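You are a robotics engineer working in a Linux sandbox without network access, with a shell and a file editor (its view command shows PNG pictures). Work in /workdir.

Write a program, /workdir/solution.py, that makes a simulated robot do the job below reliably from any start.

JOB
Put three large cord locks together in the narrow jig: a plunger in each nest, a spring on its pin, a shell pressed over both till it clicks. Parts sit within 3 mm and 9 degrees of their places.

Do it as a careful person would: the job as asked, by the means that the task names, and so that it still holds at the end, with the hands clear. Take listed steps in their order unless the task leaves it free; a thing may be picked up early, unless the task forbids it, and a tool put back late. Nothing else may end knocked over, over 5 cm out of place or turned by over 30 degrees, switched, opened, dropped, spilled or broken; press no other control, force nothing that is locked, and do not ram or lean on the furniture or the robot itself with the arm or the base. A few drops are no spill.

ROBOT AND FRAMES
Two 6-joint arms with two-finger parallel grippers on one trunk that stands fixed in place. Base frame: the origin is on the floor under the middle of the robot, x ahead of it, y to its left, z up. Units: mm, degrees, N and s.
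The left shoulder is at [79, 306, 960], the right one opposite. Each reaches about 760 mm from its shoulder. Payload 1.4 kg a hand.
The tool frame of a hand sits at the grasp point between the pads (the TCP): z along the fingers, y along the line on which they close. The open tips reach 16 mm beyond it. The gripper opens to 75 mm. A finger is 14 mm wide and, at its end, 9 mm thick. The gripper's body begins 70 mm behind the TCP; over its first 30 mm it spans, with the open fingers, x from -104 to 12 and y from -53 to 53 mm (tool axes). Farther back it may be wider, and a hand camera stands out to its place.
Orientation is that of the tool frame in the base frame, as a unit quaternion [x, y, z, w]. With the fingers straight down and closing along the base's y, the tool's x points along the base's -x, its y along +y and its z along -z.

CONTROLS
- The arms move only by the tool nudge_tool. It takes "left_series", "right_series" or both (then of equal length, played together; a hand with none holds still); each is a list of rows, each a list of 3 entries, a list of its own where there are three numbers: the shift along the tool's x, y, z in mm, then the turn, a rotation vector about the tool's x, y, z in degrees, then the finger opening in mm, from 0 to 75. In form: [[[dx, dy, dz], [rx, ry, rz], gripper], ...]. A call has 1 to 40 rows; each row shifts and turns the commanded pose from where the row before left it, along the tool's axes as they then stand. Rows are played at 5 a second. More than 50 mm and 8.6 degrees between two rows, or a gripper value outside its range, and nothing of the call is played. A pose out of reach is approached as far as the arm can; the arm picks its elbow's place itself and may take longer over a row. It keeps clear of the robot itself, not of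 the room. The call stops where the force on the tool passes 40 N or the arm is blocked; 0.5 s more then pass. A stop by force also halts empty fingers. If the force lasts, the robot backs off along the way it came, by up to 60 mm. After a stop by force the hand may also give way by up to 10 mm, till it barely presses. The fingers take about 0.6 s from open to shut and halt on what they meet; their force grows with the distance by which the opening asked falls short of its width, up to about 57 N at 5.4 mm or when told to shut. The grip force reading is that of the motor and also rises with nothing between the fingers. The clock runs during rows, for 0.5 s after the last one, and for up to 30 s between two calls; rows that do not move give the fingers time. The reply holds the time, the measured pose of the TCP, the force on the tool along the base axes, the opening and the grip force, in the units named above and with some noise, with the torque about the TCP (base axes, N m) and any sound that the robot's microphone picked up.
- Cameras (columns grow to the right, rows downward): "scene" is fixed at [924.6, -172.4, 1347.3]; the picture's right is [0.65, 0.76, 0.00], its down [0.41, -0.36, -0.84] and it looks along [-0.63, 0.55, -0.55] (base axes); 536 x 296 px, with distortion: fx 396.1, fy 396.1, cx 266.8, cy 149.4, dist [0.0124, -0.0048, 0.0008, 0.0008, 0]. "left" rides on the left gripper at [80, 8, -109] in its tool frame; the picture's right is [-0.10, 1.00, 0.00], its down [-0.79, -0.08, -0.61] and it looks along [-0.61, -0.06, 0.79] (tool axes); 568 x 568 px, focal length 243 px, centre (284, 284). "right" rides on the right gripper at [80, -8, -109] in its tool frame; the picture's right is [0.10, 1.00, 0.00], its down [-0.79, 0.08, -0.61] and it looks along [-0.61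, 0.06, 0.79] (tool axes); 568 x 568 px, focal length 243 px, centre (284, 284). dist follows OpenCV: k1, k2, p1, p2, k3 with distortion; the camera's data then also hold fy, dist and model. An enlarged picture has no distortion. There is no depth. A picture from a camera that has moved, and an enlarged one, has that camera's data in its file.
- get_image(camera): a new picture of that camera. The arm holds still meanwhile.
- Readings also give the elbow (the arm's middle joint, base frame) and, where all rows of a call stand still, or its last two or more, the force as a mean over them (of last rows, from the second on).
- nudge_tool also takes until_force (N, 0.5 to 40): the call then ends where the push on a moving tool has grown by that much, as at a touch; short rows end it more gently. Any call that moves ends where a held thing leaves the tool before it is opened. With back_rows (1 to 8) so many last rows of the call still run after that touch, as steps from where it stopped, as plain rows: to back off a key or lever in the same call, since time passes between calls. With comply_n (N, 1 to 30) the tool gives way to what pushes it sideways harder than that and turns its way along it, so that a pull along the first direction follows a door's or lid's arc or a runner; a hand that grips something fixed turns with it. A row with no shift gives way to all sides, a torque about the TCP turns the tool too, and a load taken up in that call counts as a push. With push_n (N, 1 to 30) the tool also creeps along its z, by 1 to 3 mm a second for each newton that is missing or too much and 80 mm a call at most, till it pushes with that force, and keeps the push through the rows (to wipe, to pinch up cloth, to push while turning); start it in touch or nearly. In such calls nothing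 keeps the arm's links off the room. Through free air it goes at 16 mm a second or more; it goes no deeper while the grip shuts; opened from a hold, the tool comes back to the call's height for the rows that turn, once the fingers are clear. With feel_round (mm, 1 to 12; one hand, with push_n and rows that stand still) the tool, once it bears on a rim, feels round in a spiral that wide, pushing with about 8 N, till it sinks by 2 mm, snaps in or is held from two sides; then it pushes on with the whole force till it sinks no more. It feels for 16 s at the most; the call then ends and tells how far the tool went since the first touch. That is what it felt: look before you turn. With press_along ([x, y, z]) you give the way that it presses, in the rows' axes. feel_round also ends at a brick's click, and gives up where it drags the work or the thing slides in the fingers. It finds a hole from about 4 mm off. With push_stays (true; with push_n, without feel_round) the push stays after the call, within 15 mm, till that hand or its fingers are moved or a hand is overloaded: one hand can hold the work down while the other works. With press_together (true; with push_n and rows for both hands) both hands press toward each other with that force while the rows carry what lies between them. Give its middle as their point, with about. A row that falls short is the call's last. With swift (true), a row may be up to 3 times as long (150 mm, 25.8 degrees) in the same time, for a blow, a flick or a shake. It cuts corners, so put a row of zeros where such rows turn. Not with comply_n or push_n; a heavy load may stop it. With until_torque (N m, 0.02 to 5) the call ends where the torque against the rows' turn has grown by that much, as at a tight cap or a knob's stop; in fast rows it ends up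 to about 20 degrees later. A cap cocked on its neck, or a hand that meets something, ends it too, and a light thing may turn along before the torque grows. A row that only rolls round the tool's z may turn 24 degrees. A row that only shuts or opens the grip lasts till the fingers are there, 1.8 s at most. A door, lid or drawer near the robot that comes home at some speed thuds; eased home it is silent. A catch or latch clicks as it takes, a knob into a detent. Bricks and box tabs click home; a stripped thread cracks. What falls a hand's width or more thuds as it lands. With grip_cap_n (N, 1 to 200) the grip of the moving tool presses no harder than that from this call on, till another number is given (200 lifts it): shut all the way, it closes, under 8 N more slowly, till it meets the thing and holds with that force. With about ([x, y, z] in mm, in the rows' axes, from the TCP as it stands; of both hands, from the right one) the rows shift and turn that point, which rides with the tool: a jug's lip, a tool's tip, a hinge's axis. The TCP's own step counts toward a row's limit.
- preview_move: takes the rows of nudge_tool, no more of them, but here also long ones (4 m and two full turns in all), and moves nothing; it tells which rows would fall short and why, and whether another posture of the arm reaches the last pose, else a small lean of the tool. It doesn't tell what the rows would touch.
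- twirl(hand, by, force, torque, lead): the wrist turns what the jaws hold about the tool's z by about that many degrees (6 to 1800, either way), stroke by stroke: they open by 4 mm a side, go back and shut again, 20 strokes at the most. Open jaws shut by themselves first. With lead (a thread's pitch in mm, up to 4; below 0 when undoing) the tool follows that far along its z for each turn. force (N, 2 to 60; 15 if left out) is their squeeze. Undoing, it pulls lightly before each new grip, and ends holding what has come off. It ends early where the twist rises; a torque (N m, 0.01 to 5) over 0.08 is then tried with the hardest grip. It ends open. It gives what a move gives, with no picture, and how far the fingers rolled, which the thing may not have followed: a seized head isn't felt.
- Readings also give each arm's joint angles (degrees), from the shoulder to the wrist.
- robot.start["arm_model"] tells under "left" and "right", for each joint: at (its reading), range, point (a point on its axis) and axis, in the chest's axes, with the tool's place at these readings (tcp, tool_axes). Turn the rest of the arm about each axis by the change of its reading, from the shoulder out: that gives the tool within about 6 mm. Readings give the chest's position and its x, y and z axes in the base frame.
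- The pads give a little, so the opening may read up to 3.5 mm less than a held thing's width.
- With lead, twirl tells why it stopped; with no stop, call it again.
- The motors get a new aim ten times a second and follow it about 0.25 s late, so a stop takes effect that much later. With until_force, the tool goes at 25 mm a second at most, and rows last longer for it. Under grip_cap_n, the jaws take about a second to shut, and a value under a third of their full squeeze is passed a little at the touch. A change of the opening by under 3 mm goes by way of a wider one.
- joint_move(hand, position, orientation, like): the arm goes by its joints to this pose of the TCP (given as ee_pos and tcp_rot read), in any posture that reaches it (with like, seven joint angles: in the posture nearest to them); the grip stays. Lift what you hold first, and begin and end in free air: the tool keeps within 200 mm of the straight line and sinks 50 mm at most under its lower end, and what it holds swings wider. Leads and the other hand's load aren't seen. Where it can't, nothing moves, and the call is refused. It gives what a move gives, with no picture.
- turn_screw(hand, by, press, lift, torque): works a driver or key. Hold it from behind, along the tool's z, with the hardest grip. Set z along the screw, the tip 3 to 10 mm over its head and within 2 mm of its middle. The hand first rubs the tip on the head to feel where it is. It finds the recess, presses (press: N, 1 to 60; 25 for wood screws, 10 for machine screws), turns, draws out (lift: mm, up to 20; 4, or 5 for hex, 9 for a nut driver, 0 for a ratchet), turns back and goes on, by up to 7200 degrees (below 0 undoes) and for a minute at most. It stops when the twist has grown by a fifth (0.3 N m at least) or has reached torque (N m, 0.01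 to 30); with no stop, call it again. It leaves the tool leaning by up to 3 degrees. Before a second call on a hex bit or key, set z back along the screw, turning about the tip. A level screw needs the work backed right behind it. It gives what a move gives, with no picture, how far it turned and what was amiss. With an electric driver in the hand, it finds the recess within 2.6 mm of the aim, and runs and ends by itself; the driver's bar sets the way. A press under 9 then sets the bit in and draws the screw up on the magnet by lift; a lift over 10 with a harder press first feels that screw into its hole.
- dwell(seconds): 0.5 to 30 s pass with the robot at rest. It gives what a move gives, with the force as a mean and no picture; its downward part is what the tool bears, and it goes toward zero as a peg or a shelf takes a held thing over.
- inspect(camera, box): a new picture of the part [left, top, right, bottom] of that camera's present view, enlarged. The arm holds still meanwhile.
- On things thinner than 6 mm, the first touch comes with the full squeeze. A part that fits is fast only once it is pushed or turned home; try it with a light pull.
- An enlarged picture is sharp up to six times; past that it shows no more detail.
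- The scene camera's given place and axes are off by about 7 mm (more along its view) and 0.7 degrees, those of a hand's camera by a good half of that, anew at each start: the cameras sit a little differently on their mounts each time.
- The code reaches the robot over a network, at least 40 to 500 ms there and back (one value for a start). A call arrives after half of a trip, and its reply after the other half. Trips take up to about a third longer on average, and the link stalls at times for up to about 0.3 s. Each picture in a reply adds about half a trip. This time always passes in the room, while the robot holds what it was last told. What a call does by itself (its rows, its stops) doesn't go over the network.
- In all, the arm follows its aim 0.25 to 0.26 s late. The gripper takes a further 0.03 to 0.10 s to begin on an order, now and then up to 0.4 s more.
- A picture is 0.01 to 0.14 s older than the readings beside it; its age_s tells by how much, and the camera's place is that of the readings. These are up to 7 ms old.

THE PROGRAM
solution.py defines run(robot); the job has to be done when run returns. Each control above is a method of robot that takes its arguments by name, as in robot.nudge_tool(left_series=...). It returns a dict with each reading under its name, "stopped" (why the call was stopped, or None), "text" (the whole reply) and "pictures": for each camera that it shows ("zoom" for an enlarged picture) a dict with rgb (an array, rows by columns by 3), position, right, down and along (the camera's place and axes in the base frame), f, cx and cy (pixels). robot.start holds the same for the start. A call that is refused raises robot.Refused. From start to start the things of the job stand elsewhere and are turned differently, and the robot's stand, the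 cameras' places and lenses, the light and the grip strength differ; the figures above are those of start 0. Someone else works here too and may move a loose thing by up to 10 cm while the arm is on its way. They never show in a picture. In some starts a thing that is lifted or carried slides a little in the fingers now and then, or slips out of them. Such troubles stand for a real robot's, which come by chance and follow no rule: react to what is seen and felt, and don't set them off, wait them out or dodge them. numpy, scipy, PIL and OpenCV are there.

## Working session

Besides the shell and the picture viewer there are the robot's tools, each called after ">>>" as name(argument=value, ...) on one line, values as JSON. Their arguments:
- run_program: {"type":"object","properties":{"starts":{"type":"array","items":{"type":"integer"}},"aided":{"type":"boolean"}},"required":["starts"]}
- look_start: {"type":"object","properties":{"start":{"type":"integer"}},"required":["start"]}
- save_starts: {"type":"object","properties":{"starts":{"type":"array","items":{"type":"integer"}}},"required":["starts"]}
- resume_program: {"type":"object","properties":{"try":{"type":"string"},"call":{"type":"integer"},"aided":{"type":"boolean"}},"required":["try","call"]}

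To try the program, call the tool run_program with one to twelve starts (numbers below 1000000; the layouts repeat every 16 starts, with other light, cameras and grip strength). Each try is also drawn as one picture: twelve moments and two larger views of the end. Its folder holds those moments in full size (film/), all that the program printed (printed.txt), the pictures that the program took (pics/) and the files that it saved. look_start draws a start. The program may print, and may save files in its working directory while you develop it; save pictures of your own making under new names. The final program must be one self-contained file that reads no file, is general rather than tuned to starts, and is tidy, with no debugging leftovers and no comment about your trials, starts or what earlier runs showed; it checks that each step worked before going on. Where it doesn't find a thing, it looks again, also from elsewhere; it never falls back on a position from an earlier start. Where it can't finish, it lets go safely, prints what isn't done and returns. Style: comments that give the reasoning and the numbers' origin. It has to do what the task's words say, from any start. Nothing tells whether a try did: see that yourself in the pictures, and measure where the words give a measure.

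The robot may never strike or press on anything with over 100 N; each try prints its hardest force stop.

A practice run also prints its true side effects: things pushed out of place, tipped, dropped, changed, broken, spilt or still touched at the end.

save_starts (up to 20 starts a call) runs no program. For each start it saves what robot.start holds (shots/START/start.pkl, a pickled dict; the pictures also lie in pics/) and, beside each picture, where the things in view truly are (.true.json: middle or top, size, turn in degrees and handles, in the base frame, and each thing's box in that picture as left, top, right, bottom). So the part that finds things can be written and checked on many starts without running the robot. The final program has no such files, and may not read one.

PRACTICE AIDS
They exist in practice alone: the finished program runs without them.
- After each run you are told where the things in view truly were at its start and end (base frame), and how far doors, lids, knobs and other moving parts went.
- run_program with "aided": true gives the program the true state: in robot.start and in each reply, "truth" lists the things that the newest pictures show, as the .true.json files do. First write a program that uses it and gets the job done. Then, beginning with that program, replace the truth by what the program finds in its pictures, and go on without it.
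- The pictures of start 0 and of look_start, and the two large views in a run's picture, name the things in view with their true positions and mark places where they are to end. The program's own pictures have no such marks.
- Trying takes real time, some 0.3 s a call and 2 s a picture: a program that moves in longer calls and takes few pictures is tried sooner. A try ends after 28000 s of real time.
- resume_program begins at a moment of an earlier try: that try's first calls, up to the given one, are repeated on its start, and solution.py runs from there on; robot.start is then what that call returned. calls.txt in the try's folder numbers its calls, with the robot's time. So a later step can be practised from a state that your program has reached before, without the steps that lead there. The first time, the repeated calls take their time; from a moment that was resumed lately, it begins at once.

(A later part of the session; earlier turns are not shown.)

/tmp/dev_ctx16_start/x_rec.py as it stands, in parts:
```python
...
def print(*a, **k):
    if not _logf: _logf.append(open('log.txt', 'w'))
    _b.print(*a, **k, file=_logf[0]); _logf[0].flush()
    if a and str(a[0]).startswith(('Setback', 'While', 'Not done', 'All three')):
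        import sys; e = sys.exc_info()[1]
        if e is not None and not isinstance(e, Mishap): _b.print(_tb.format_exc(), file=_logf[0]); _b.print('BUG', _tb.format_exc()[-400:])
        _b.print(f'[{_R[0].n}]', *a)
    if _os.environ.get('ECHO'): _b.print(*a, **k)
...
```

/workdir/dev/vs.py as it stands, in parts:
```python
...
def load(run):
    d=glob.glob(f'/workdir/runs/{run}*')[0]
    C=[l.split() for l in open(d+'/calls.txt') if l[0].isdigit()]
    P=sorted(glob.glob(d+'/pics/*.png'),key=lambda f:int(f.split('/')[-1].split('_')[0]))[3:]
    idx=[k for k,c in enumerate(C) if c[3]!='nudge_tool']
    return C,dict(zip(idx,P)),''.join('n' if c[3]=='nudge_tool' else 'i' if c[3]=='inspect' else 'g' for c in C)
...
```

>>> run_program(starts=[106,107,108,109,110,111])

```text
start 106: the program ran to its end; ended at 1039 s after 486 calls; force stops 0; side effects: none; picture: runs/042_start106/film.png
truly, at the start (base frame, mm): large lock plunger middle [342.0, 2.0, 752.0], turned -46.0 degrees; large lock plunger middle [389.0, -151.0, 752.0], turned 85.0 degrees; large lock plunger middle [614.0, -189.0, 752.0], turned -67.0 degrees; large lock spring middle [310.0, -129.0, 748.0], turned 170.0 degrees; large lock shell middle [402.0, -201.0, 754.0], turned -167.0 degrees; large lock shell middle [380.0, 5.0, 746.0], turned 86.0 degrees; large lock shell middle [488.0, -61.0, 763.0], turned 67.0 degrees; buckle prong half middle [176.0, 85.0, 746.0], turned -53.0 degrees; buckle socket half middle [241.0, 152.0, 746.0], turned -43.0 degrees; buckle socket half middle [176.0, 217.0, 746.0], turned -37.0 degrees; lock parts board middle [497.0, -75.0, 756.0], turned -51.0 degrees; leaflet middle [685.0, 90.0, 873.0], turned -47.0 degrees
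truly, at the end (base frame, mm): large lock shell middle [585.0, 2.0, 779.0], turned -45.0 degrees; large lock shell middle [537.0, 50.0, 779.0], turned -45.0 degrees; large lock shell middle [633.0, -46.0, 779.0], turned 135.0 degrees; leaflet middle [377.0, 483.0, 873.0], turned -45.0 degrees; buckle socket half middle [111.0, 282.0, 746.0], turned -40.0 degrees; buckle socket half middle [176.0, 217.0, 746.0], turned -37.0 degrees; buckle socket half middle [241.0, 152.0, 746.0], turned -43.0 degrees
truly, parts that move: first sideboard drawer slides from 0 (shut) to 300 (open) mm: 0 at the start, 0 to 0 on the way, 0 at the end; first sideboard door turns from 0 (shut) to 88 (open) degrees: 0 at the start, 0 to 0 on the way, 0 at the end
All three cord locks are put together.

start 107: the program ran to its end; ended at 1258 s after 703 calls; force stops 0; side effects: none; picture: runs/042_start107/film.png
truly, at the start (base frame, mm): large lock plunger middle [320.0, 206.0, 752.0], turned -35.0 degrees; large lock spring middle [284.0, 390.0, 748.0], turned 79.0 degrees; large lock plunger middle [426.0, 336.0, 761.0], turned -54.0 degrees; large lock spring middle [306.0, 361.0, 748.0], turned 144.0 degrees; large lock plunger middle [488.0, 168.0, 752.0], turned 149.0 degrees; large lock shell middle [607.0, 235.0, 746.0], turned 138.0 degrees; large lock shell middle [597.0, 388.0, 754.0], turned 69.0 degrees; large lock shell middle [325.0, 299.0, 754.0], turned 55.0 degrees; buckle prong half middle [115.0, 184.0, 746.0], turned -8.0 degrees; buckle socket half middle [113.0, 278.0, 746.0], turned 2.0 degrees; lock parts board middle [478.0, 273.0, 756.0], turned -1.0 degrees; leaflet middle [446.0, 591.0, 873.0], turned 11.0 degrees
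truly, at the end (base frame, mm): large lock plunger middle [530.0, 415.0, 770.0], turned 0.0 degrees; large lock shell middle [182.0, 493.0, 746.0], turned -166.0 degrees; large lock shell middle [462.0, 415.0, 779.0], turned 0.0 degrees; large lock shell middle [394.0, 415.0, 779.0], turned 0.0 degrees; leaflet middle [-25.0, 609.0, 873.0], turned 0.0 degrees; leaflet middle [446.0, 591.0, 873.0], turned 11.0 degrees; buckle socket half middle [113.0, 278.0, 746.0], turned 2.0 degrees
truly, parts that move: first sideboard drawer slides from 0 (shut) to 300 (open) mm: 0 at the start, 0 to 0 on the way, 0 at the end; first sideboard door turns from 0 (shut) to 88 (open) degrees: 0 at the start, 0 to 0 on the way, 0 at the end
Setback: the left arm was stopped: stopped in row 27 (left hand): the held thing left the tool; the commanded pose is now the measured one
Setback: the grip is not as wide as the shell
Setback: the shell does not lie where it was seen
Setback: no way was found to take a shell
Setback: no way was found to take a shell
Setback: no way was found to take a shell
Setback: no way was found to take a shell
Setback: no way was found to take a shell
Setback: no way was found to take a shell
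Setback: no way was found to take a shell
Setback: no way was found to take a shell
Setback: no way was found to take a shell
Setback: no way was found to take a shell
Setback: no way was found to take a shell
Setback: no way was found to take a shell
Setback: no way was found to take a shell
Setback: no way was found to take a shell
Setback: no way was found to take a shell
Setback: no way was found to take a shell
Setback: no way was found to take a shell
Not done: the shell of nest 3.

start 108: the program ran to its end; ended at 1910 s after 848 calls; force stops 0; side effects: none; picture: runs/042_start108/film.png
truly, at the start (base frame, mm): large lock plunger middle [371.0, -52.0, 752.0], turned -81.0 degrees; large lock plunger middle [379.0, 11.0, 752.0], turned 36.0 degrees; large lock plunger middle [524.0, -145.0, 752.0], turned 161.0 degrees; large lock shell middle [391.0, 192.0, 754.0], turned -98.0 degrees; large lock shell middle [565.0, 174.0, 746.0], turned 91.0 degrees; large lock shell middle [342.0, 73.0, 754.0], turned 42.0 degrees; buckle prong half middle [384.0, 435.0, 746.0], turned -98.0 degrees; buckle prong half middle [384.0, 527.0, 746.0], turned -96.0 degrees; buckle prong half middle [384.0, 621.0, 746.0], turned -90.0 degrees; lock parts board middle [478.0, 88.0, 756.0], turned -90.0 degrees; buckle socket half middle [478.0, 437.0, 746.0], turned -88.0 degrees; buckle socket half middle [478.0, 529.0, 746.0], turned -82.0 degrees; buckle socket half middle [478.0, 621.0, 746.0], turned -85.0 degrees; buckle socket half middle [479.0, 713.0, 746.0], turned -81.0 degrees
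truly, at the end (base frame, mm): large lock plunger middle [615.0, 155.0, 770.0], turned -90.0 degrees; large lock plunger middle [615.0, 88.0, 770.0], turned 90.0 degrees; large lock plunger middle [615.0, 20.0, 770.0], turned 90.0 degrees; large lock spring middle [615.0, 88.0, 781.0], turned 128.0 degrees; large lock shell middle [615.0, 155.0, 779.0], turned -90.0 degrees; large lock shell middle [565.0, 174.0, 746.0], turned 91.0 degrees; large lock shell middle [615.0, 88.0, 779.0], turned 90.0 degrees; buckle socket half middle [478.0, 437.0, 746.0], turned -88.0 degrees; buckle socket half middle [478.0, 529.0, 746.0], turned -82.0 degrees; buckle socket half middle [478.0, 621.0, 746.0], turned -85.0 degrees
truly, parts that move: first sideboard drawer slides from 0 (shut) to 300 (open) mm: 0 at the start, 0 to 0 on the way, 0 at the end; first sideboard door turns from 0 (shut) to 88 (open) degrees: 0 at the start, 0 to 0 on the way, 0 at the end
Setback: no way was found to take a spring
Setback: no way was found to take a spring
Setback: no way was found to take a spring
Setback: no way was found to take a spring
Setback: no way was found to take a spring
Setback: no way was found to take a spring
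Setback: no way was found to take a spring
Setback: no way was found to take a spring
Setback: no way was found to take a spring
Setback: no way was found to take a spring
Setback: no way was found to take a spring
Setback: no way was found to take a spring
Setback: no way was found to take a spring
Setback: no way was found to take a spring
Setback: no way was found to take a spring
Setback: no way was found to take a spring
Setback: no way was found to take a spring
Setback: no way was found to take a spring
Setback: no way was found to take a spring
Setback: no way was found to take a spring
Not done: the spring of nest 3.
Not done: the shell of nest 3.

start 109: the program ran to its end; ended at 731 s after 406 calls; force stops 0; side effects: none; picture: runs/042_start109/film.png
truly, at the start (base frame, mm): large lock plunger middle [256.0, 384.0, 752.0], turned -11.0 degrees; large lock plunger middle [439.0, 129.0, 752.0], turned 21.0 degrees; large lock plunger middle [232.0, 302.0, 752.0], turned -76.0 degrees; large lock shell middle [300.0, 247.0, 754.0], turned 35.0 degrees; large lock shell middle [565.0, 184.0, 754.0], turned -123.0 degrees; large lock shell middle [629.0, 218.0, 754.0], turned 30.0 degrees; leaflet middle [451.0, 646.0, 873.0], turned -6.0 degrees; buckle socket half middle [113.0, 278.0, 746.0], turned 2.0 degrees; lock parts board middle [462.0, 278.0, 756.0], turned 0.0 degrees; leaflet middle [-25.0, 609.0, 873.0], turned 0.0 degrees; buckle prong half middle [115.0, 184.0, 746.0], turned -8.0 degrees
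truly, at the end (base frame, mm): large lock plunger middle [462.0, 415.0, 770.0], turned 0.0 degrees; large lock plunger middle [394.0, 415.0, 770.0], turned 0.0 degrees; large lock plunger middle [530.0, 415.0, 770.0], turned 0.0 degrees; large lock spring middle [531.0, 415.0, 781.0], turned 146.0 degrees; large lock shell middle [530.0, 415.0, 779.0], turned 0.0 degrees; large lock shell middle [394.0, 415.0, 779.0], turned -180.0 degrees; large lock shell middle [462.0, 415.0, 779.0], turned 0.0 degrees; leaflet middle [-25.0, 609.0, 873.0], turned 0.0 degrees; leaflet middle [451.0, 646.0, 873.0], turned -6.0 degrees; buckle socket half middle [113.0, 278.0, 746.0], turned 2.0 degrees; lock parts board middle [462.0, 278.0, 756.0], turned 0.0 degrees
truly, parts that move: first sideboard drawer slides from 0 (shut) to 300 (open) mm: 0 at the start, 0 to 0 on the way, 0 at the end; first sideboard door turns from 0 (shut) to 88 (open) degrees: 0 at the start, 0 to 0 on the way, 0 at the end
All three cord locks are put together.

start 110: the program ran to its end; ended at 828 s after 425 calls; force stops 0; side effects: none; picture: runs/042_start110/film.png
truly, at the start (base frame, mm): large lock plunger middle [531.0, 379.0, 752.0], turned 22.0 degrees; large lock spring middle [400.0, 335.0, 757.0], turned -17.0 degrees; large lock plunger middle [597.0, 289.0, 755.0], turned -9.0 degrees; large lock plunger middle [621.0, 220.0, 752.0], turned -171.0 degrees; large lock spring middle [349.0, 361.0, 748.0], turned 170.0 degrees; large lock shell middle [617.0, 370.0, 754.0], turned 4.0 degrees; large lock shell middle [393.0, 163.0, 754.0], turned -17.0 degrees; large lock shell middle [300.0, 292.0, 754.0], turned 75.0 degrees; leaflet middle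 [423.0, 571.0, 873.0], turned -5.0 degrees; lock parts board middle [462.0, 278.0, 756.0], turned 0.0 degrees; buckle socket half middle [113.0, 278.0, 746.0], turned 2.0 degrees; buckle prong half middle [114.0, 184.0, 746.0], turned -8.0 degrees; leaflet middle [-25.0, 609.0, 873.0], turned 0.0 degrees
truly, at the end (base frame, mm): large lock plunger middle [530.0, 415.0, 770.0], turned 0.0 degrees; large lock spring middle [530.0, 415.0, 781.0], turned 34.0 degrees; large lock shell middle [462.0, 415.0, 779.0], turned 0.0 degrees; large lock shell middle [394.0, 415.0, 779.0], turned 0.0 degrees; large lock shell middle [530.0, 415.0, 779.0], turned 0.0 degrees; leaflet middle [423.0, 571.0, 873.0], turned -5.0 degrees; leaflet middle [-25.0, 609.0, 873.0], turned 0.0 degrees; buckle socket half middle [113.0, 278.0, 746.0], turned 2.0 degrees
truly, parts that move: first sideboard drawer slides from 0 (shut) to 300 (open) mm: 0 at the start, 0 to 0 on the way, 0 at the end; first sideboard door turns from 0 (shut) to 88 (open) degrees: 0 at the start, 0 to 0 on the way, 0 at the end
All three cord locks are put together.

start 111: the program ran to its end; ended at 1025 s after 485 calls; force stops 0; side effects: none; picture: runs/042_start111/film.png
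truly, at the start (base frame, mm): large lock plunger middle [424.0, -13.0, 761.0], turned 76.0 degrees; large lock plunger middle [737.0, -159.0, 752.0], turned -121.0 degrees; large lock spring middle [456.0, -217.0, 748.0], turned -125.0 degrees; large lock plunger middle [520.0, -114.0, 761.0], turned -20.0 degrees; large lock shell middle [386.0, 43.0, 754.0], turned 122.0 degrees; large lock shell middle [660.0, -134.0, 754.0], turned -89.0 degrees; large lock shell middle [448.0, 73.0, 754.0], turned -74.0 degrees; buckle socket half middle [241.0, 152.0, 746.0], turned -43.0 degrees; buckle prong half middle [176.0, 85.0, 746.0], turned -53.0 degrees; buckle socket half middle [176.0, 217.0, 746.0], turned -37.0 degrees; lock parts board middle [488.0, -95.0, 756.0], turned -45.0 degrees; leaflet middle [377.0, 483.0, 873.0], turned -45.0 degrees; leaflet middle [719.0, 105.0, 873.0], turned -39.0 degrees
truly, at the end (base frame, mm): large lock plunger middle [537.0, 50.0, 770.0], turned 135.0 degrees; large lock shell middle [585.0, 2.0, 779.0], turned 135.0 degrees; large lock shell middle [537.0, 50.0, 779.0], turned -45.0 degrees; large lock shell middle [633.0, -46.0, 779.0], turned -45.0 degrees; leaflet middle [377.0, 483.0, 873.0], turned -45.0 degrees; buckle socket half middle [111.0, 282.0, 746.0], turned -40.0 degrees; buckle socket half middle [176.0, 217.0, 746.0], turned -37.0 degrees; buckle socket half middle [241.0, 152.0, 746.0], turned -43.0 degrees
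truly, parts that move: first sideboard drawer slides from 0 (shut) to 300 (open) mm: 0 at the start, 0 to 0 on the way, 0 at the end; first sideboard door turns from 0 (shut) to 88 (open) degrees: 0 at the start, 0 to 0 on the way, 0 at the end
All three cord locks are put together.
```

View /workdir/runs/042_start107/film.png

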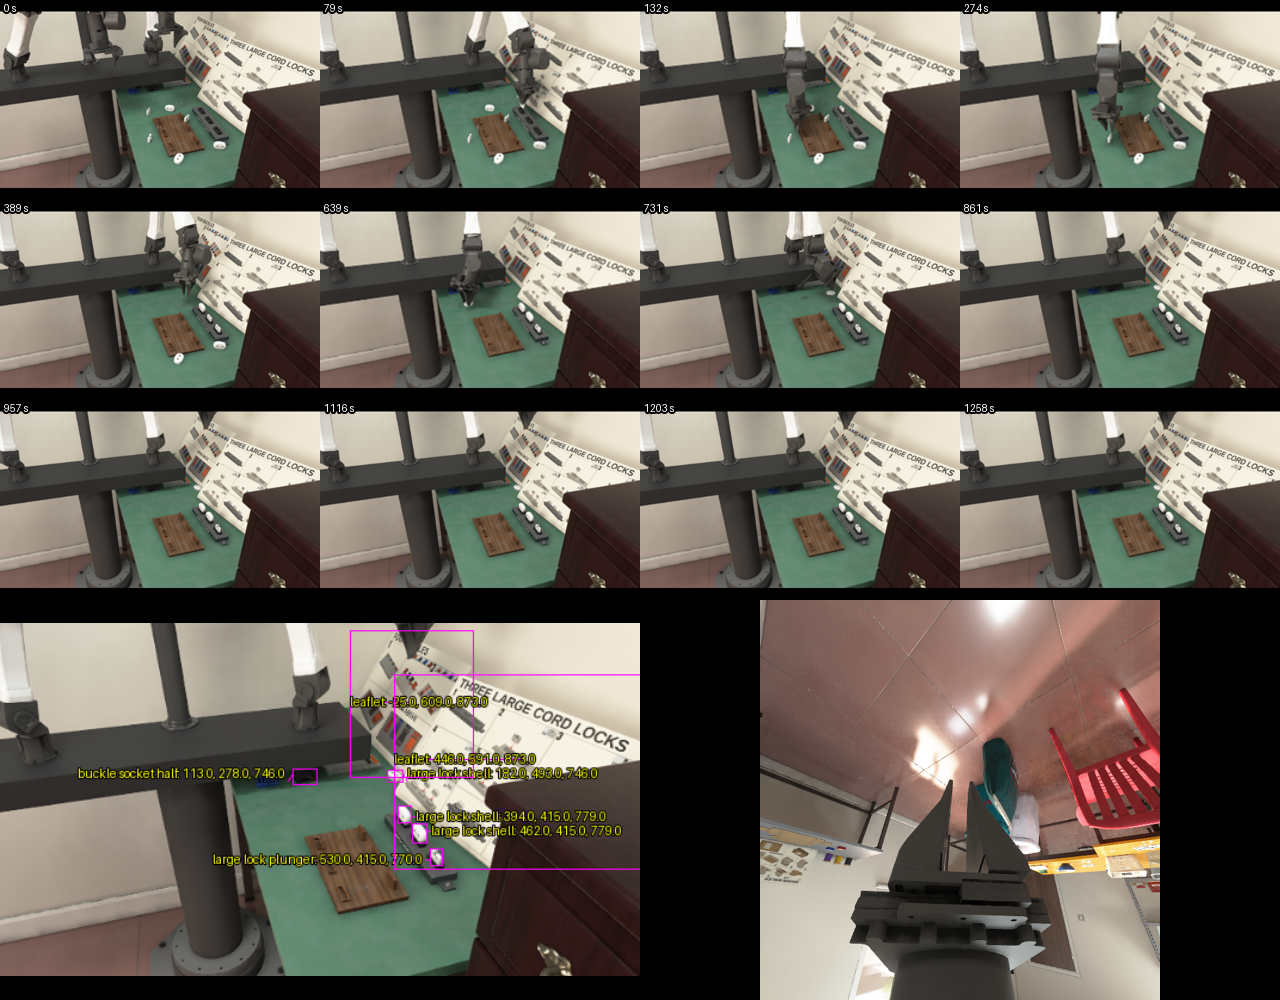

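View /workdir/runs/042_start108/film.png

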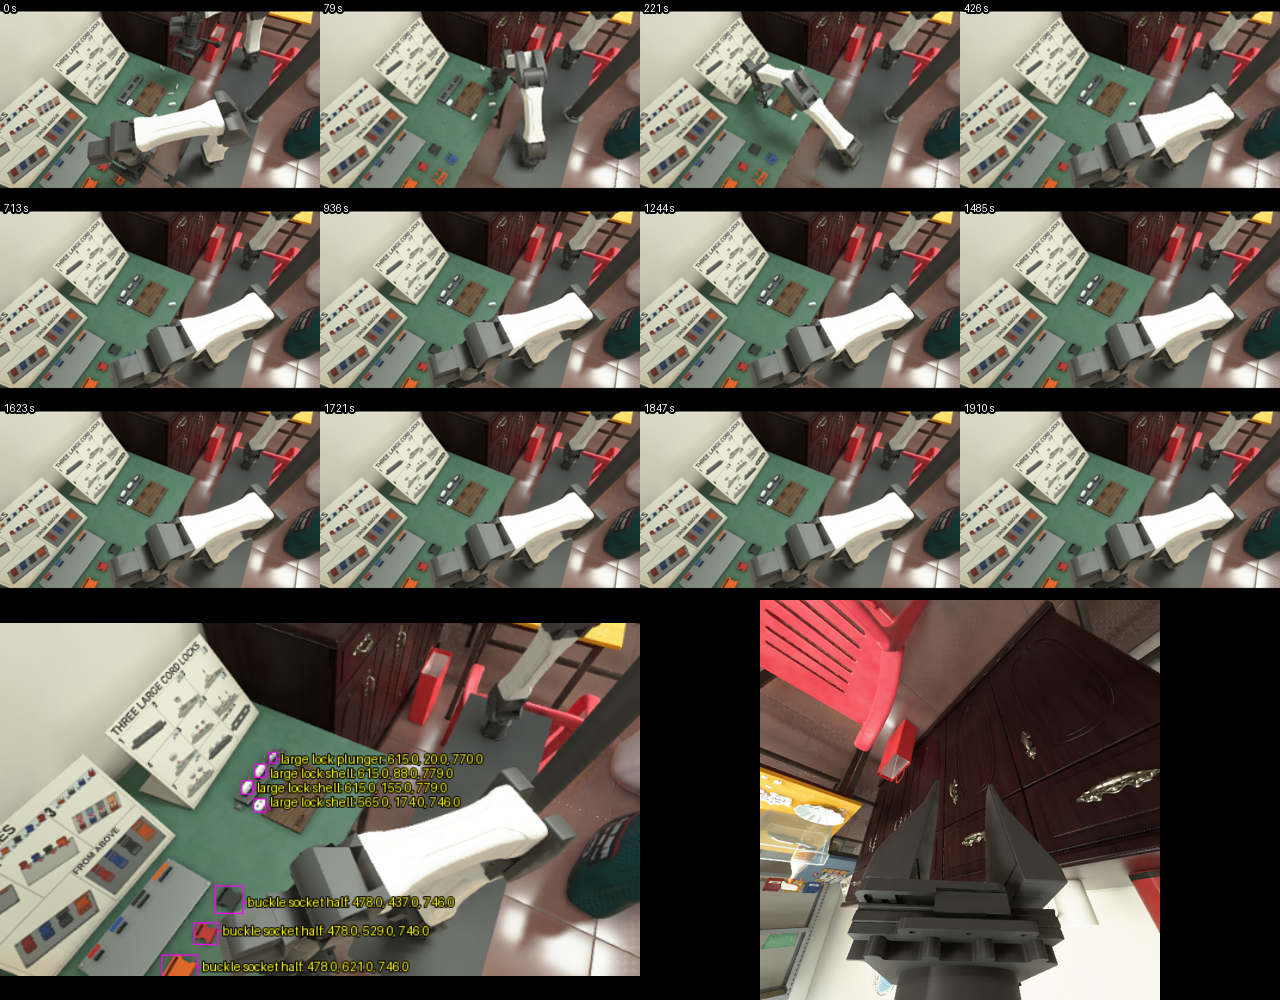

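```bash
cd /workdir/dev; python - <<'EOF'
from vs import *
for run in ('042_start107','042_start108'):
    C,P,s=load(run)
    print(run,[(C[m.start()][0],C[m.start()][1],len(m.group())) for m in re.finditer('i{6,}',s)][:8])
    print(' '.join(f'{C[m.start()][0]}:{m.group()}' for m in re.finditer('n+g+[^g]*?(?=n+g)',s)))
import pickle
TR=pickle.load(open('truth.pkl','rb'))
for t in TR[12]: print(t)
EOF
cat p7_space.py | sed -n 1,150p
```

```text
042_start107 [('13', '26.9', 12), ('397', '703.1', 12), ('440', '794.1', 12), ('454', '817.0', 12), ('468', '839.0', 12), ('482', '861.4', 12), ('496', '884.4', 12), ('510', '909.3', 12)]
25:ng 27:nggiiiniinniiniinnii 47:ngiiniinnniiniinnii 66:nggiii 72:ngniiniinnii 84:ngiiniiniiniinnii 101:nggiiiniiniinnii 117:ngiinniinnnniiniinniiniiniiniinnnnnii 154:nggiiiniiniinnii 170:ngiiniiniinnii 184:nggiiiniiniiniinnii 203:ngiiniinnniiniinnii 222:nggiiiniiniinnii 238:ngiiniiniinnii 252:nggiiiniiniinnii 268:ngiiniinniiniinniiniiniinnii 296:nggiiiniiniinnii 312:ngiiniinniiniiniiniiniinnnnnii 342:nggiii 348:ngniiniinnii 360:ngiinii 367:nnngiii 374:nggiiiniiniiniinnii 393:nnngiiiiiiiiiiii 409:nggiiinniinniiniinii 429:nnnggiii 437:nngiiiiiiiiiiii 452:ngiiiiiiiiiiii 466:ngiiiiiiiiiiii 480:ngiiiiiiiiiiii 494:ngiiiiiiiiiiii 508:ngiiiiiiiiiiii 522:ngiiiiiiiiiiii 536:ngiiiiiiiiiiii 550:ngiiiiiiiiiiii 564:ngiiiiiiiiiiii 578:ngiiiiiiiiiiii 592:ngiiiiiiiiiiii 606:ngiiiiiiiiiiii 620:ngiiiiiiiiiiii 634:ngiiiiiiiiiiii 648:ngiiiiiiiiiiii 662:ngiiiiiiiiiiii
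042_start108 [('13', '24.4', 11), ('69', '123.6', 11), ('378', '713.6', 11), ('470', '935.9', 11), ('504', '1047.7', 11), ('533', '1142.2', 11), ('546', '1176.7', 11), ('559', '1211.2', 11)]
24:ngii 28:ngii 32:nggiiinniiniinnii 49:ngiiniinniiniinnii 67:ngiiiiiiiiiii 80:ngii 84:nggiii 90:ngniinniiniinnii 106:ngiiniinnniinnnniiniiniinnii 134:nggiiiniiniinnii 150:ngiiniiniinniiniiniiniiniinnnnnii 183:nggiiiniiniinnii 199:ngiinniinniiniinnii 218:nng 221:nggiiiniiniiniinnii 240:nngiinii 248:nnngiii 255:nggiiinniinniiniinnii 276:ngiinniinniiniinnii 295:nnggiiinniiniiniinnii 316:ngiiniinnniinnniiniinniiniiniinnniinniinnniinniinnniiniinnii 376:ngiiiiiiiiiii 389:ngii 393:nngii 398:ngiii 403:ngiii 408:nngiii 414:ngiii 419:nngiiii 426:nnggiiinniiniinnii 444:ngiiniiniinnnnniiniinnii 468:ngiiiiiiiiiii 481:ngii 485:nngiii 491:ngiii 496:nngiii 502:ngiiiiiiiiiii 515:ngiii 520:nngiii 526:ngii 530:nngiiiiiiiiiii 544:ngiiiiiiiiiii 557:ngiiiiiiiiiii 570:ngiiiiiiiiiii 583:ngiiiiiiiiiii 596:nggiiiniiniinnii 612:ngiinniinniiniiniiniinnnnnii 640:nngiiiiiiiiiii 654:ngiiiiiiiiiii 667:ngiiiiiiiiiii 680:ngiiiiiiiiiii 693:ngiiiiiiiiiii 706:ngiiiiiiiiiii 719:ngiiiiiiiiiii 732:ngiiiiiiiiiii 745:ngiiiiiiiiiii 758:ngiiiiiiiiiii 771:ngiiiiiiiiiii 784:ngiiiiiiiiiii 797:ngiiiiiiiiiii 810:ngiiiiiiiiiii
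{'name': 'large lock plunger', 'centre': [371.0, -52.0, 752.0], 'size': [31.0, 6.0, 24.0], 'yaw': -81.0, 'tilt': 0, 'foot_top_z': [740.0, 764.0]}
{'name': 'large lock plunger', 'centre': [379.0, 11.0, 752.0], 'size': [31.0, 6.0, 24.0], 'yaw': 36.0, 'tilt': 0, 'foot_top_z': [740.0, 764.0]}
{'name': 'large lock plunger', 'centre': [524.0, -145.0, 752.0], 'size': [31.0, 6.0, 24.0], 'yaw': 161.0, 'tilt': 0, 'foot_top_z': [740.0, 764.0]}
{'name': 'large lock shell', 'centre': [391.0, 192.0, 754.0], 'size': [42.0, 13.0, 28.0], 'yaw': -98.0, 'tilt': 7, 'foot_top_z': [738.0, 770.0]}
{'name': 'large lock shell', 'centre': [565.0, 174.0, 746.0], 'size': [42.0, 13.0, 28.0], 'yaw': 91.0, 'tilt': 90, 'foot_top_z': [740.0, 753.0]}
{'name': 'large lock shell', 'centre': [342.0, 73.0, 754.0], 'size': [42.0, 13.0, 28.0], 'yaw': 42.0, 'tilt': 7, 'foot_top_z': [738.0, 770.0]}
{'name': 'large lock spring', 'centre': [518.0, 286.0, 748.0], 'size': [5.0, 5.0, 17.0], 'yaw': -34.0, 'tilt': 0, 'foot_top_z': [740.0, 757.0]}
{'name': 'large lock spring', 'centre': [533.0, 214.0, 748.0], 'size': [5.0, 5.0, 17.0], 'yaw': 24.0, 'tilt': 0, 'foot_top_z': [740.0, 757.0]}
{'name': 'large lock spring', 'centre': [557.0, -113.0, 748.0], 'size': [5.0, 5.0, 17.0], 'yaw': 78.0, 'tilt': 0, 'foot_top_z': [740.0, 757.0]}
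# ----------------------------------------------------------------------------
# Keeping clear of things.
# ----------------------------------------------------------------------------
def prism(T, x, y, z, pad=0.0):
    """The planes of a box that is carried down to the floor: what clears it may rise straight up."""
    planes = [[1, 0, 0, -x[1]], [-1, 0, 0, x[0]], [0, 1, 0, -y[1]], [0, -1, 0, y[0]], [0, 0, 1, -z[1]]]
    return (np.array(planes) - [0, 0, 0, pad]) @ inv(T)


def prism_round(node, pad=0.0):
    """The upright prism that holds a node's shape, turned like its flattest axis."""
    axes = node.T[:3, :3].T
    frame = pose(rot(Z * heading(axes[np.abs(axes[:, 2]).argmin()])), node.T[:3, 3])
    corners = apply(inv(frame) @ node.T, node.shape.corners)
    return prism(frame, *np.c_[corners.min(0), corners.max(0)], pad)


def outside(planes, points):
    return (np.asarray(points) @ planes[:, :3].T + planes[:, 3]).max(-1)


def leaflet_prism(T, pad):
    planes = [[1, 0, 0, -210], [-1, 0, 0, -210], [0, -0.867, 0.498, -83.7], [0, 0.988, 0.155, -95.3], [0, 0, 1, -265]]
    return (np.array(planes) - [0, 0, 0, pad]) @ inv(T)


def cluster(points, radii):
    """Balls, with the middle and the radius of one that holds them all."""
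    points = np.asarray(points, float)
    middle = (points.min(0) + points.max(0)) / 2
    return points, np.broadcast_to(radii, len(points)), middle, (np.linalg.norm(points - middle, axis=1) + radii).max()


# What a finger touches is stouter than it looks: felt on a table's edge, it widens in steps from a rounded end.
# Rows: the tool's z at a step, then the least and greatest x behind it and the outer face's distance from the pad.
FINGER_BULK = np.array([(-47, -91, 12, 26), (-30, -80, 7.5, 25), (-11.5, -51, 7.5, 17), (5.5, -32, 7, 10.5),
                        (14, -7, 7, 9.5), (17.4, -4.2, 4.2, 9)])


@functools.cache
def hand_balls(width, play=0.0):
    """The hand as clusters of balls, fingertips first, as each finger opens by `play` from a width.

    The eyes guide only the fingertips, so farther back the radii grow by what 1.5 degrees would make.
    The last cluster is the wrist.
    """
    groups = []
    for stations in ((17.4, 14, 10, 5.5), (0, -6, -11.5, -20), (-30, -38), (-47, -54)):
        points = []
        for z in stations:
            _, back, front, outer = FINGER_BULK[np.searchsorted(FINGER_BULK[:, 0], z)]
            # Far from the tips there is more room to spare, so the balls may lie farther apart.
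            apart = 5.5 if z > 0 else 8 if z > -25 else 13
            sides = width / 2 + np.linspace(0, outer + play, int((outer + play) / apart) + 2)
            points.append(grid(np.linspace(back, front, int((front - back) / apart) + 1 + (z > 5.5)),
                               np.r_[sides, -sides], [z]))
        groups.append(np.concatenate(points))
    for x in ((-104, -90, -75), (-60, -46, -32), (-17, -3, 12)):
        groups.append(np.r_[grid(x, np.linspace(-53, 53, 9), [-62]), grid(x[::2], [-53, 0, 53], [-100])])
    # The camera's underside was felt on the table, at leans from 55 to 72 degrees.
    camera = np.array([(x, y, z, r) for y in (-9, 9) for x, z, r in (
        (79, -129, 22), (85, -113, 10), (92, -118, 10), (96, -126, 10), (72, -111, 14), (55, -112, 15),
        (30, -115, 15))])
    return [cluster(p, 0.026 * np.maximum(np.hypot(p[:, 0], p[:, 2] - FINGER_TIP) - 8, 0)) for p in groups] + [
        cluster(camera[:, :3], camera[:, 3]), cluster([[-44, 0, z] for z in (-120, -150, -180)], 46)]


class Space:
    """The room's obstacles as convex prisms. Floors are those that fingertips may come close to."""

    def __init__(self, floors, others):
        self.floors, self.planes = len(floors), np.array([*floors, *others])

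    def gaps(self, points):
        """(..., 3) -> (..., obstacle): distance from each, a little low near its edges."""
        return functools.reduce(np.maximum, (points @ p[:, :3].T + p[:, 3] for p in self.planes.transpose(1, 0, 2)))

    def hand(self, tools, clusters, enough=8.0):
        """For tool poses (n, 4, 4): how far the fingertips stay off the floors, and all else off all.

        Distances beyond `enough` are given as that.
        """
        least = np.full((2, len(tools)), float(enough))
        for k, (points, radii, middle, reach) in enumerate(clusters):
            i, j = np.nonzero(self.gaps(tools[:, :3, :3] @ middle + tools[:, :3, 3]) < reach + enough)
            planes = self.planes[j] @ tools[i]
            gaps = functools.reduce(np.maximum, (p[:, :3] @ points.T + p[:, 3:] for p in planes.transpose(1, 0, 2)))
            np.minimum.at(least, (((j >= self.floors) | (k > 0)).astype(int), i), (gaps - radii).min(1))
        return least

    def links(self, chain, q):
        """How far the forearm and the wrist stay off all, for joint angles (n, 6)."""
        _, elbow, fore, wrist = np.moveaxis(chain.skeleton(q), 1, 0)
        return self.gaps(np.array([elbow, (elbow + fore) / 2, (elbow + 3 * fore) / 4, fore, wrist])).min((0, 2)) - 55


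# Out of the way of the other arm and of the scene camera: drawn in, raised and turned outward.
PARKED = {'left': np.array([-50, -10, 95, 78, 90, 0]) * DEG, 'right': np.array([-50, -10, 95, 78, 90, 0]) * DEG}


def joint_line(chain, a, b, pace):
    """Joint angles evenly from a to b, so that the tool goes about `pace` mm a row."""
    far = norm(chain.forward(a)[:3, 3] - chain.forward(b)[:3, 3])
    count = int(max(far / pace, np.abs(b - a).max() / (0.2 * pace * DEG))) + 1
    return a + (b - a) * np.linspace(0, 1, count + 1)[1:, None]


def route(arm, goal, space, load=None, pace=30.0):
    """Joint readings that take the arm to the readings `goal`: up, across and down, as low as is safe."""
    chain = arm.chain
    balls = hand_balls(round(max(arm.width, arm.opening)))
    if load is not None:
        balls = balls + [cluster(apply(load.local, box(*load.kind.half)), 1.0)]

    def raised(q, z):
        T = chain.forward(q)
        rise = max(z - T[2, 3], 0)
        steps = np.linspace(0, rise, int(rise / (0.6 * pace)) + 2)
        path, room = chain.inverse(np.array([shift(0, 0, s) @ T for s in steps]))
        return path[:max(int(np.cumprod(room > 2 * DEG).sum()), 1)]

    def clearance(path):
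        tools = np.array([nudged(chain.forward(q), arm.offset) for q in path])
        return min(space.hand(tools, balls, 15).min(), space.links(chain, path).min())

    best = None
    for z in TABLE + np.array([45, 60, 80, 105, 140, 190, 250]):
        up, down = raised(arm.q, z), raised(goal, z)[::-1]
        drawn_in = [np.r_[q[0], PARKED[arm.hand][1:]] for q in (up[-1], down[0])]
        for stops in [[]] + ([drawn_in[:1], drawn_in[1:], drawn_in] if z > TABLE + 100 else []):
            corners = [up[-1], *stops, down[0]]
            room = min(clearance(np.r_[[a], joint_line(chain, a, b, 10)]) for a, b in zip(corners, corners[1:]))
            # Corners are cut by a few mm on the move, so the arm rests for a row at each.
            across = [q for a, b in zip(corners, corners[1:]) for q in (a, *joint_line(chain, a, b, pace))]
            path = [*up[1:], *across, *down]
            if room >= 12:
                return path
            if best is None or room > best[0]:
                best = room, path
    # Beside something tall the hand may have little room from the outset: the way must not make that worse.
    return best[1] if best[0] > min(3, clearance(np.array([up[-1], down[0]])) - 1) else None
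```

```bash
cd /workdir; ls runs | tail -15; cat runs/042_start108/printed.txt | head -60; echo ------; cat runs/042_start107/printed.txt | head -60
```

```text
038_start48
039_start35
039_start46
040_start100
040_start101
041_start102
041_start103
041_start104
041_start105
042_start106
042_start107
042_start108
042_start109
042_start110
042_start111
Setback: no way was found to take a spring
Setback: no way was found to take a spring
Setback: no way was found to take a spring
Setback: no way was found to take a spring
Setback: no way was found to take a spring
Setback: no way was found to take a spring
Setback: no way was found to take a spring
Setback: no way was found to take a spring
Setback: no way was found to take a spring
Setback: no way was found to take a spring
Setback: no way was found to take a spring
Setback: no way was found to take a spring
Setback: no way was found to take a spring
Setback: no way was found to take a spring
Setback: no way was found to take a spring
Setback: no way was found to take a spring
Setback: no way was found to take a spring
Setback: no way was found to take a spring
Setback: no way was found to take a spring
Setback: no way was found to take a spring
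Not done: the spring of nest 3.
Not done: the shell of nest 3.
------
Setback: the left arm was stopped: stopped in row 27 (left hand): the held thing left the tool; the commanded pose is now the measured one
Setback: the grip is not as wide as the shell
Setback: the shell does not lie where it was seen
Setback: no way was found to take a shell
Setback: no way was found to take a shell
Setback: no way was found to take a shell
Setback: no way was found to take a shell
Setback: no way was found to take a shell
Setback: no way was found to take a shell
Setback: no way was found to take a shell
Setback: no way was found to take a shell
Setback: no way was found to take a shell
Setback: no way was found to take a shell
Setback: no way was found to take a shell
Setback: no way was found to take a shell
Setback: no way was found to take a shell
Setback: no way was found to take a shell
Setback: no way was found to take a shell
Setback: no way was found to take a shell
Setback: no way was found to take a shell
Not done: the shell of nest 3.
```

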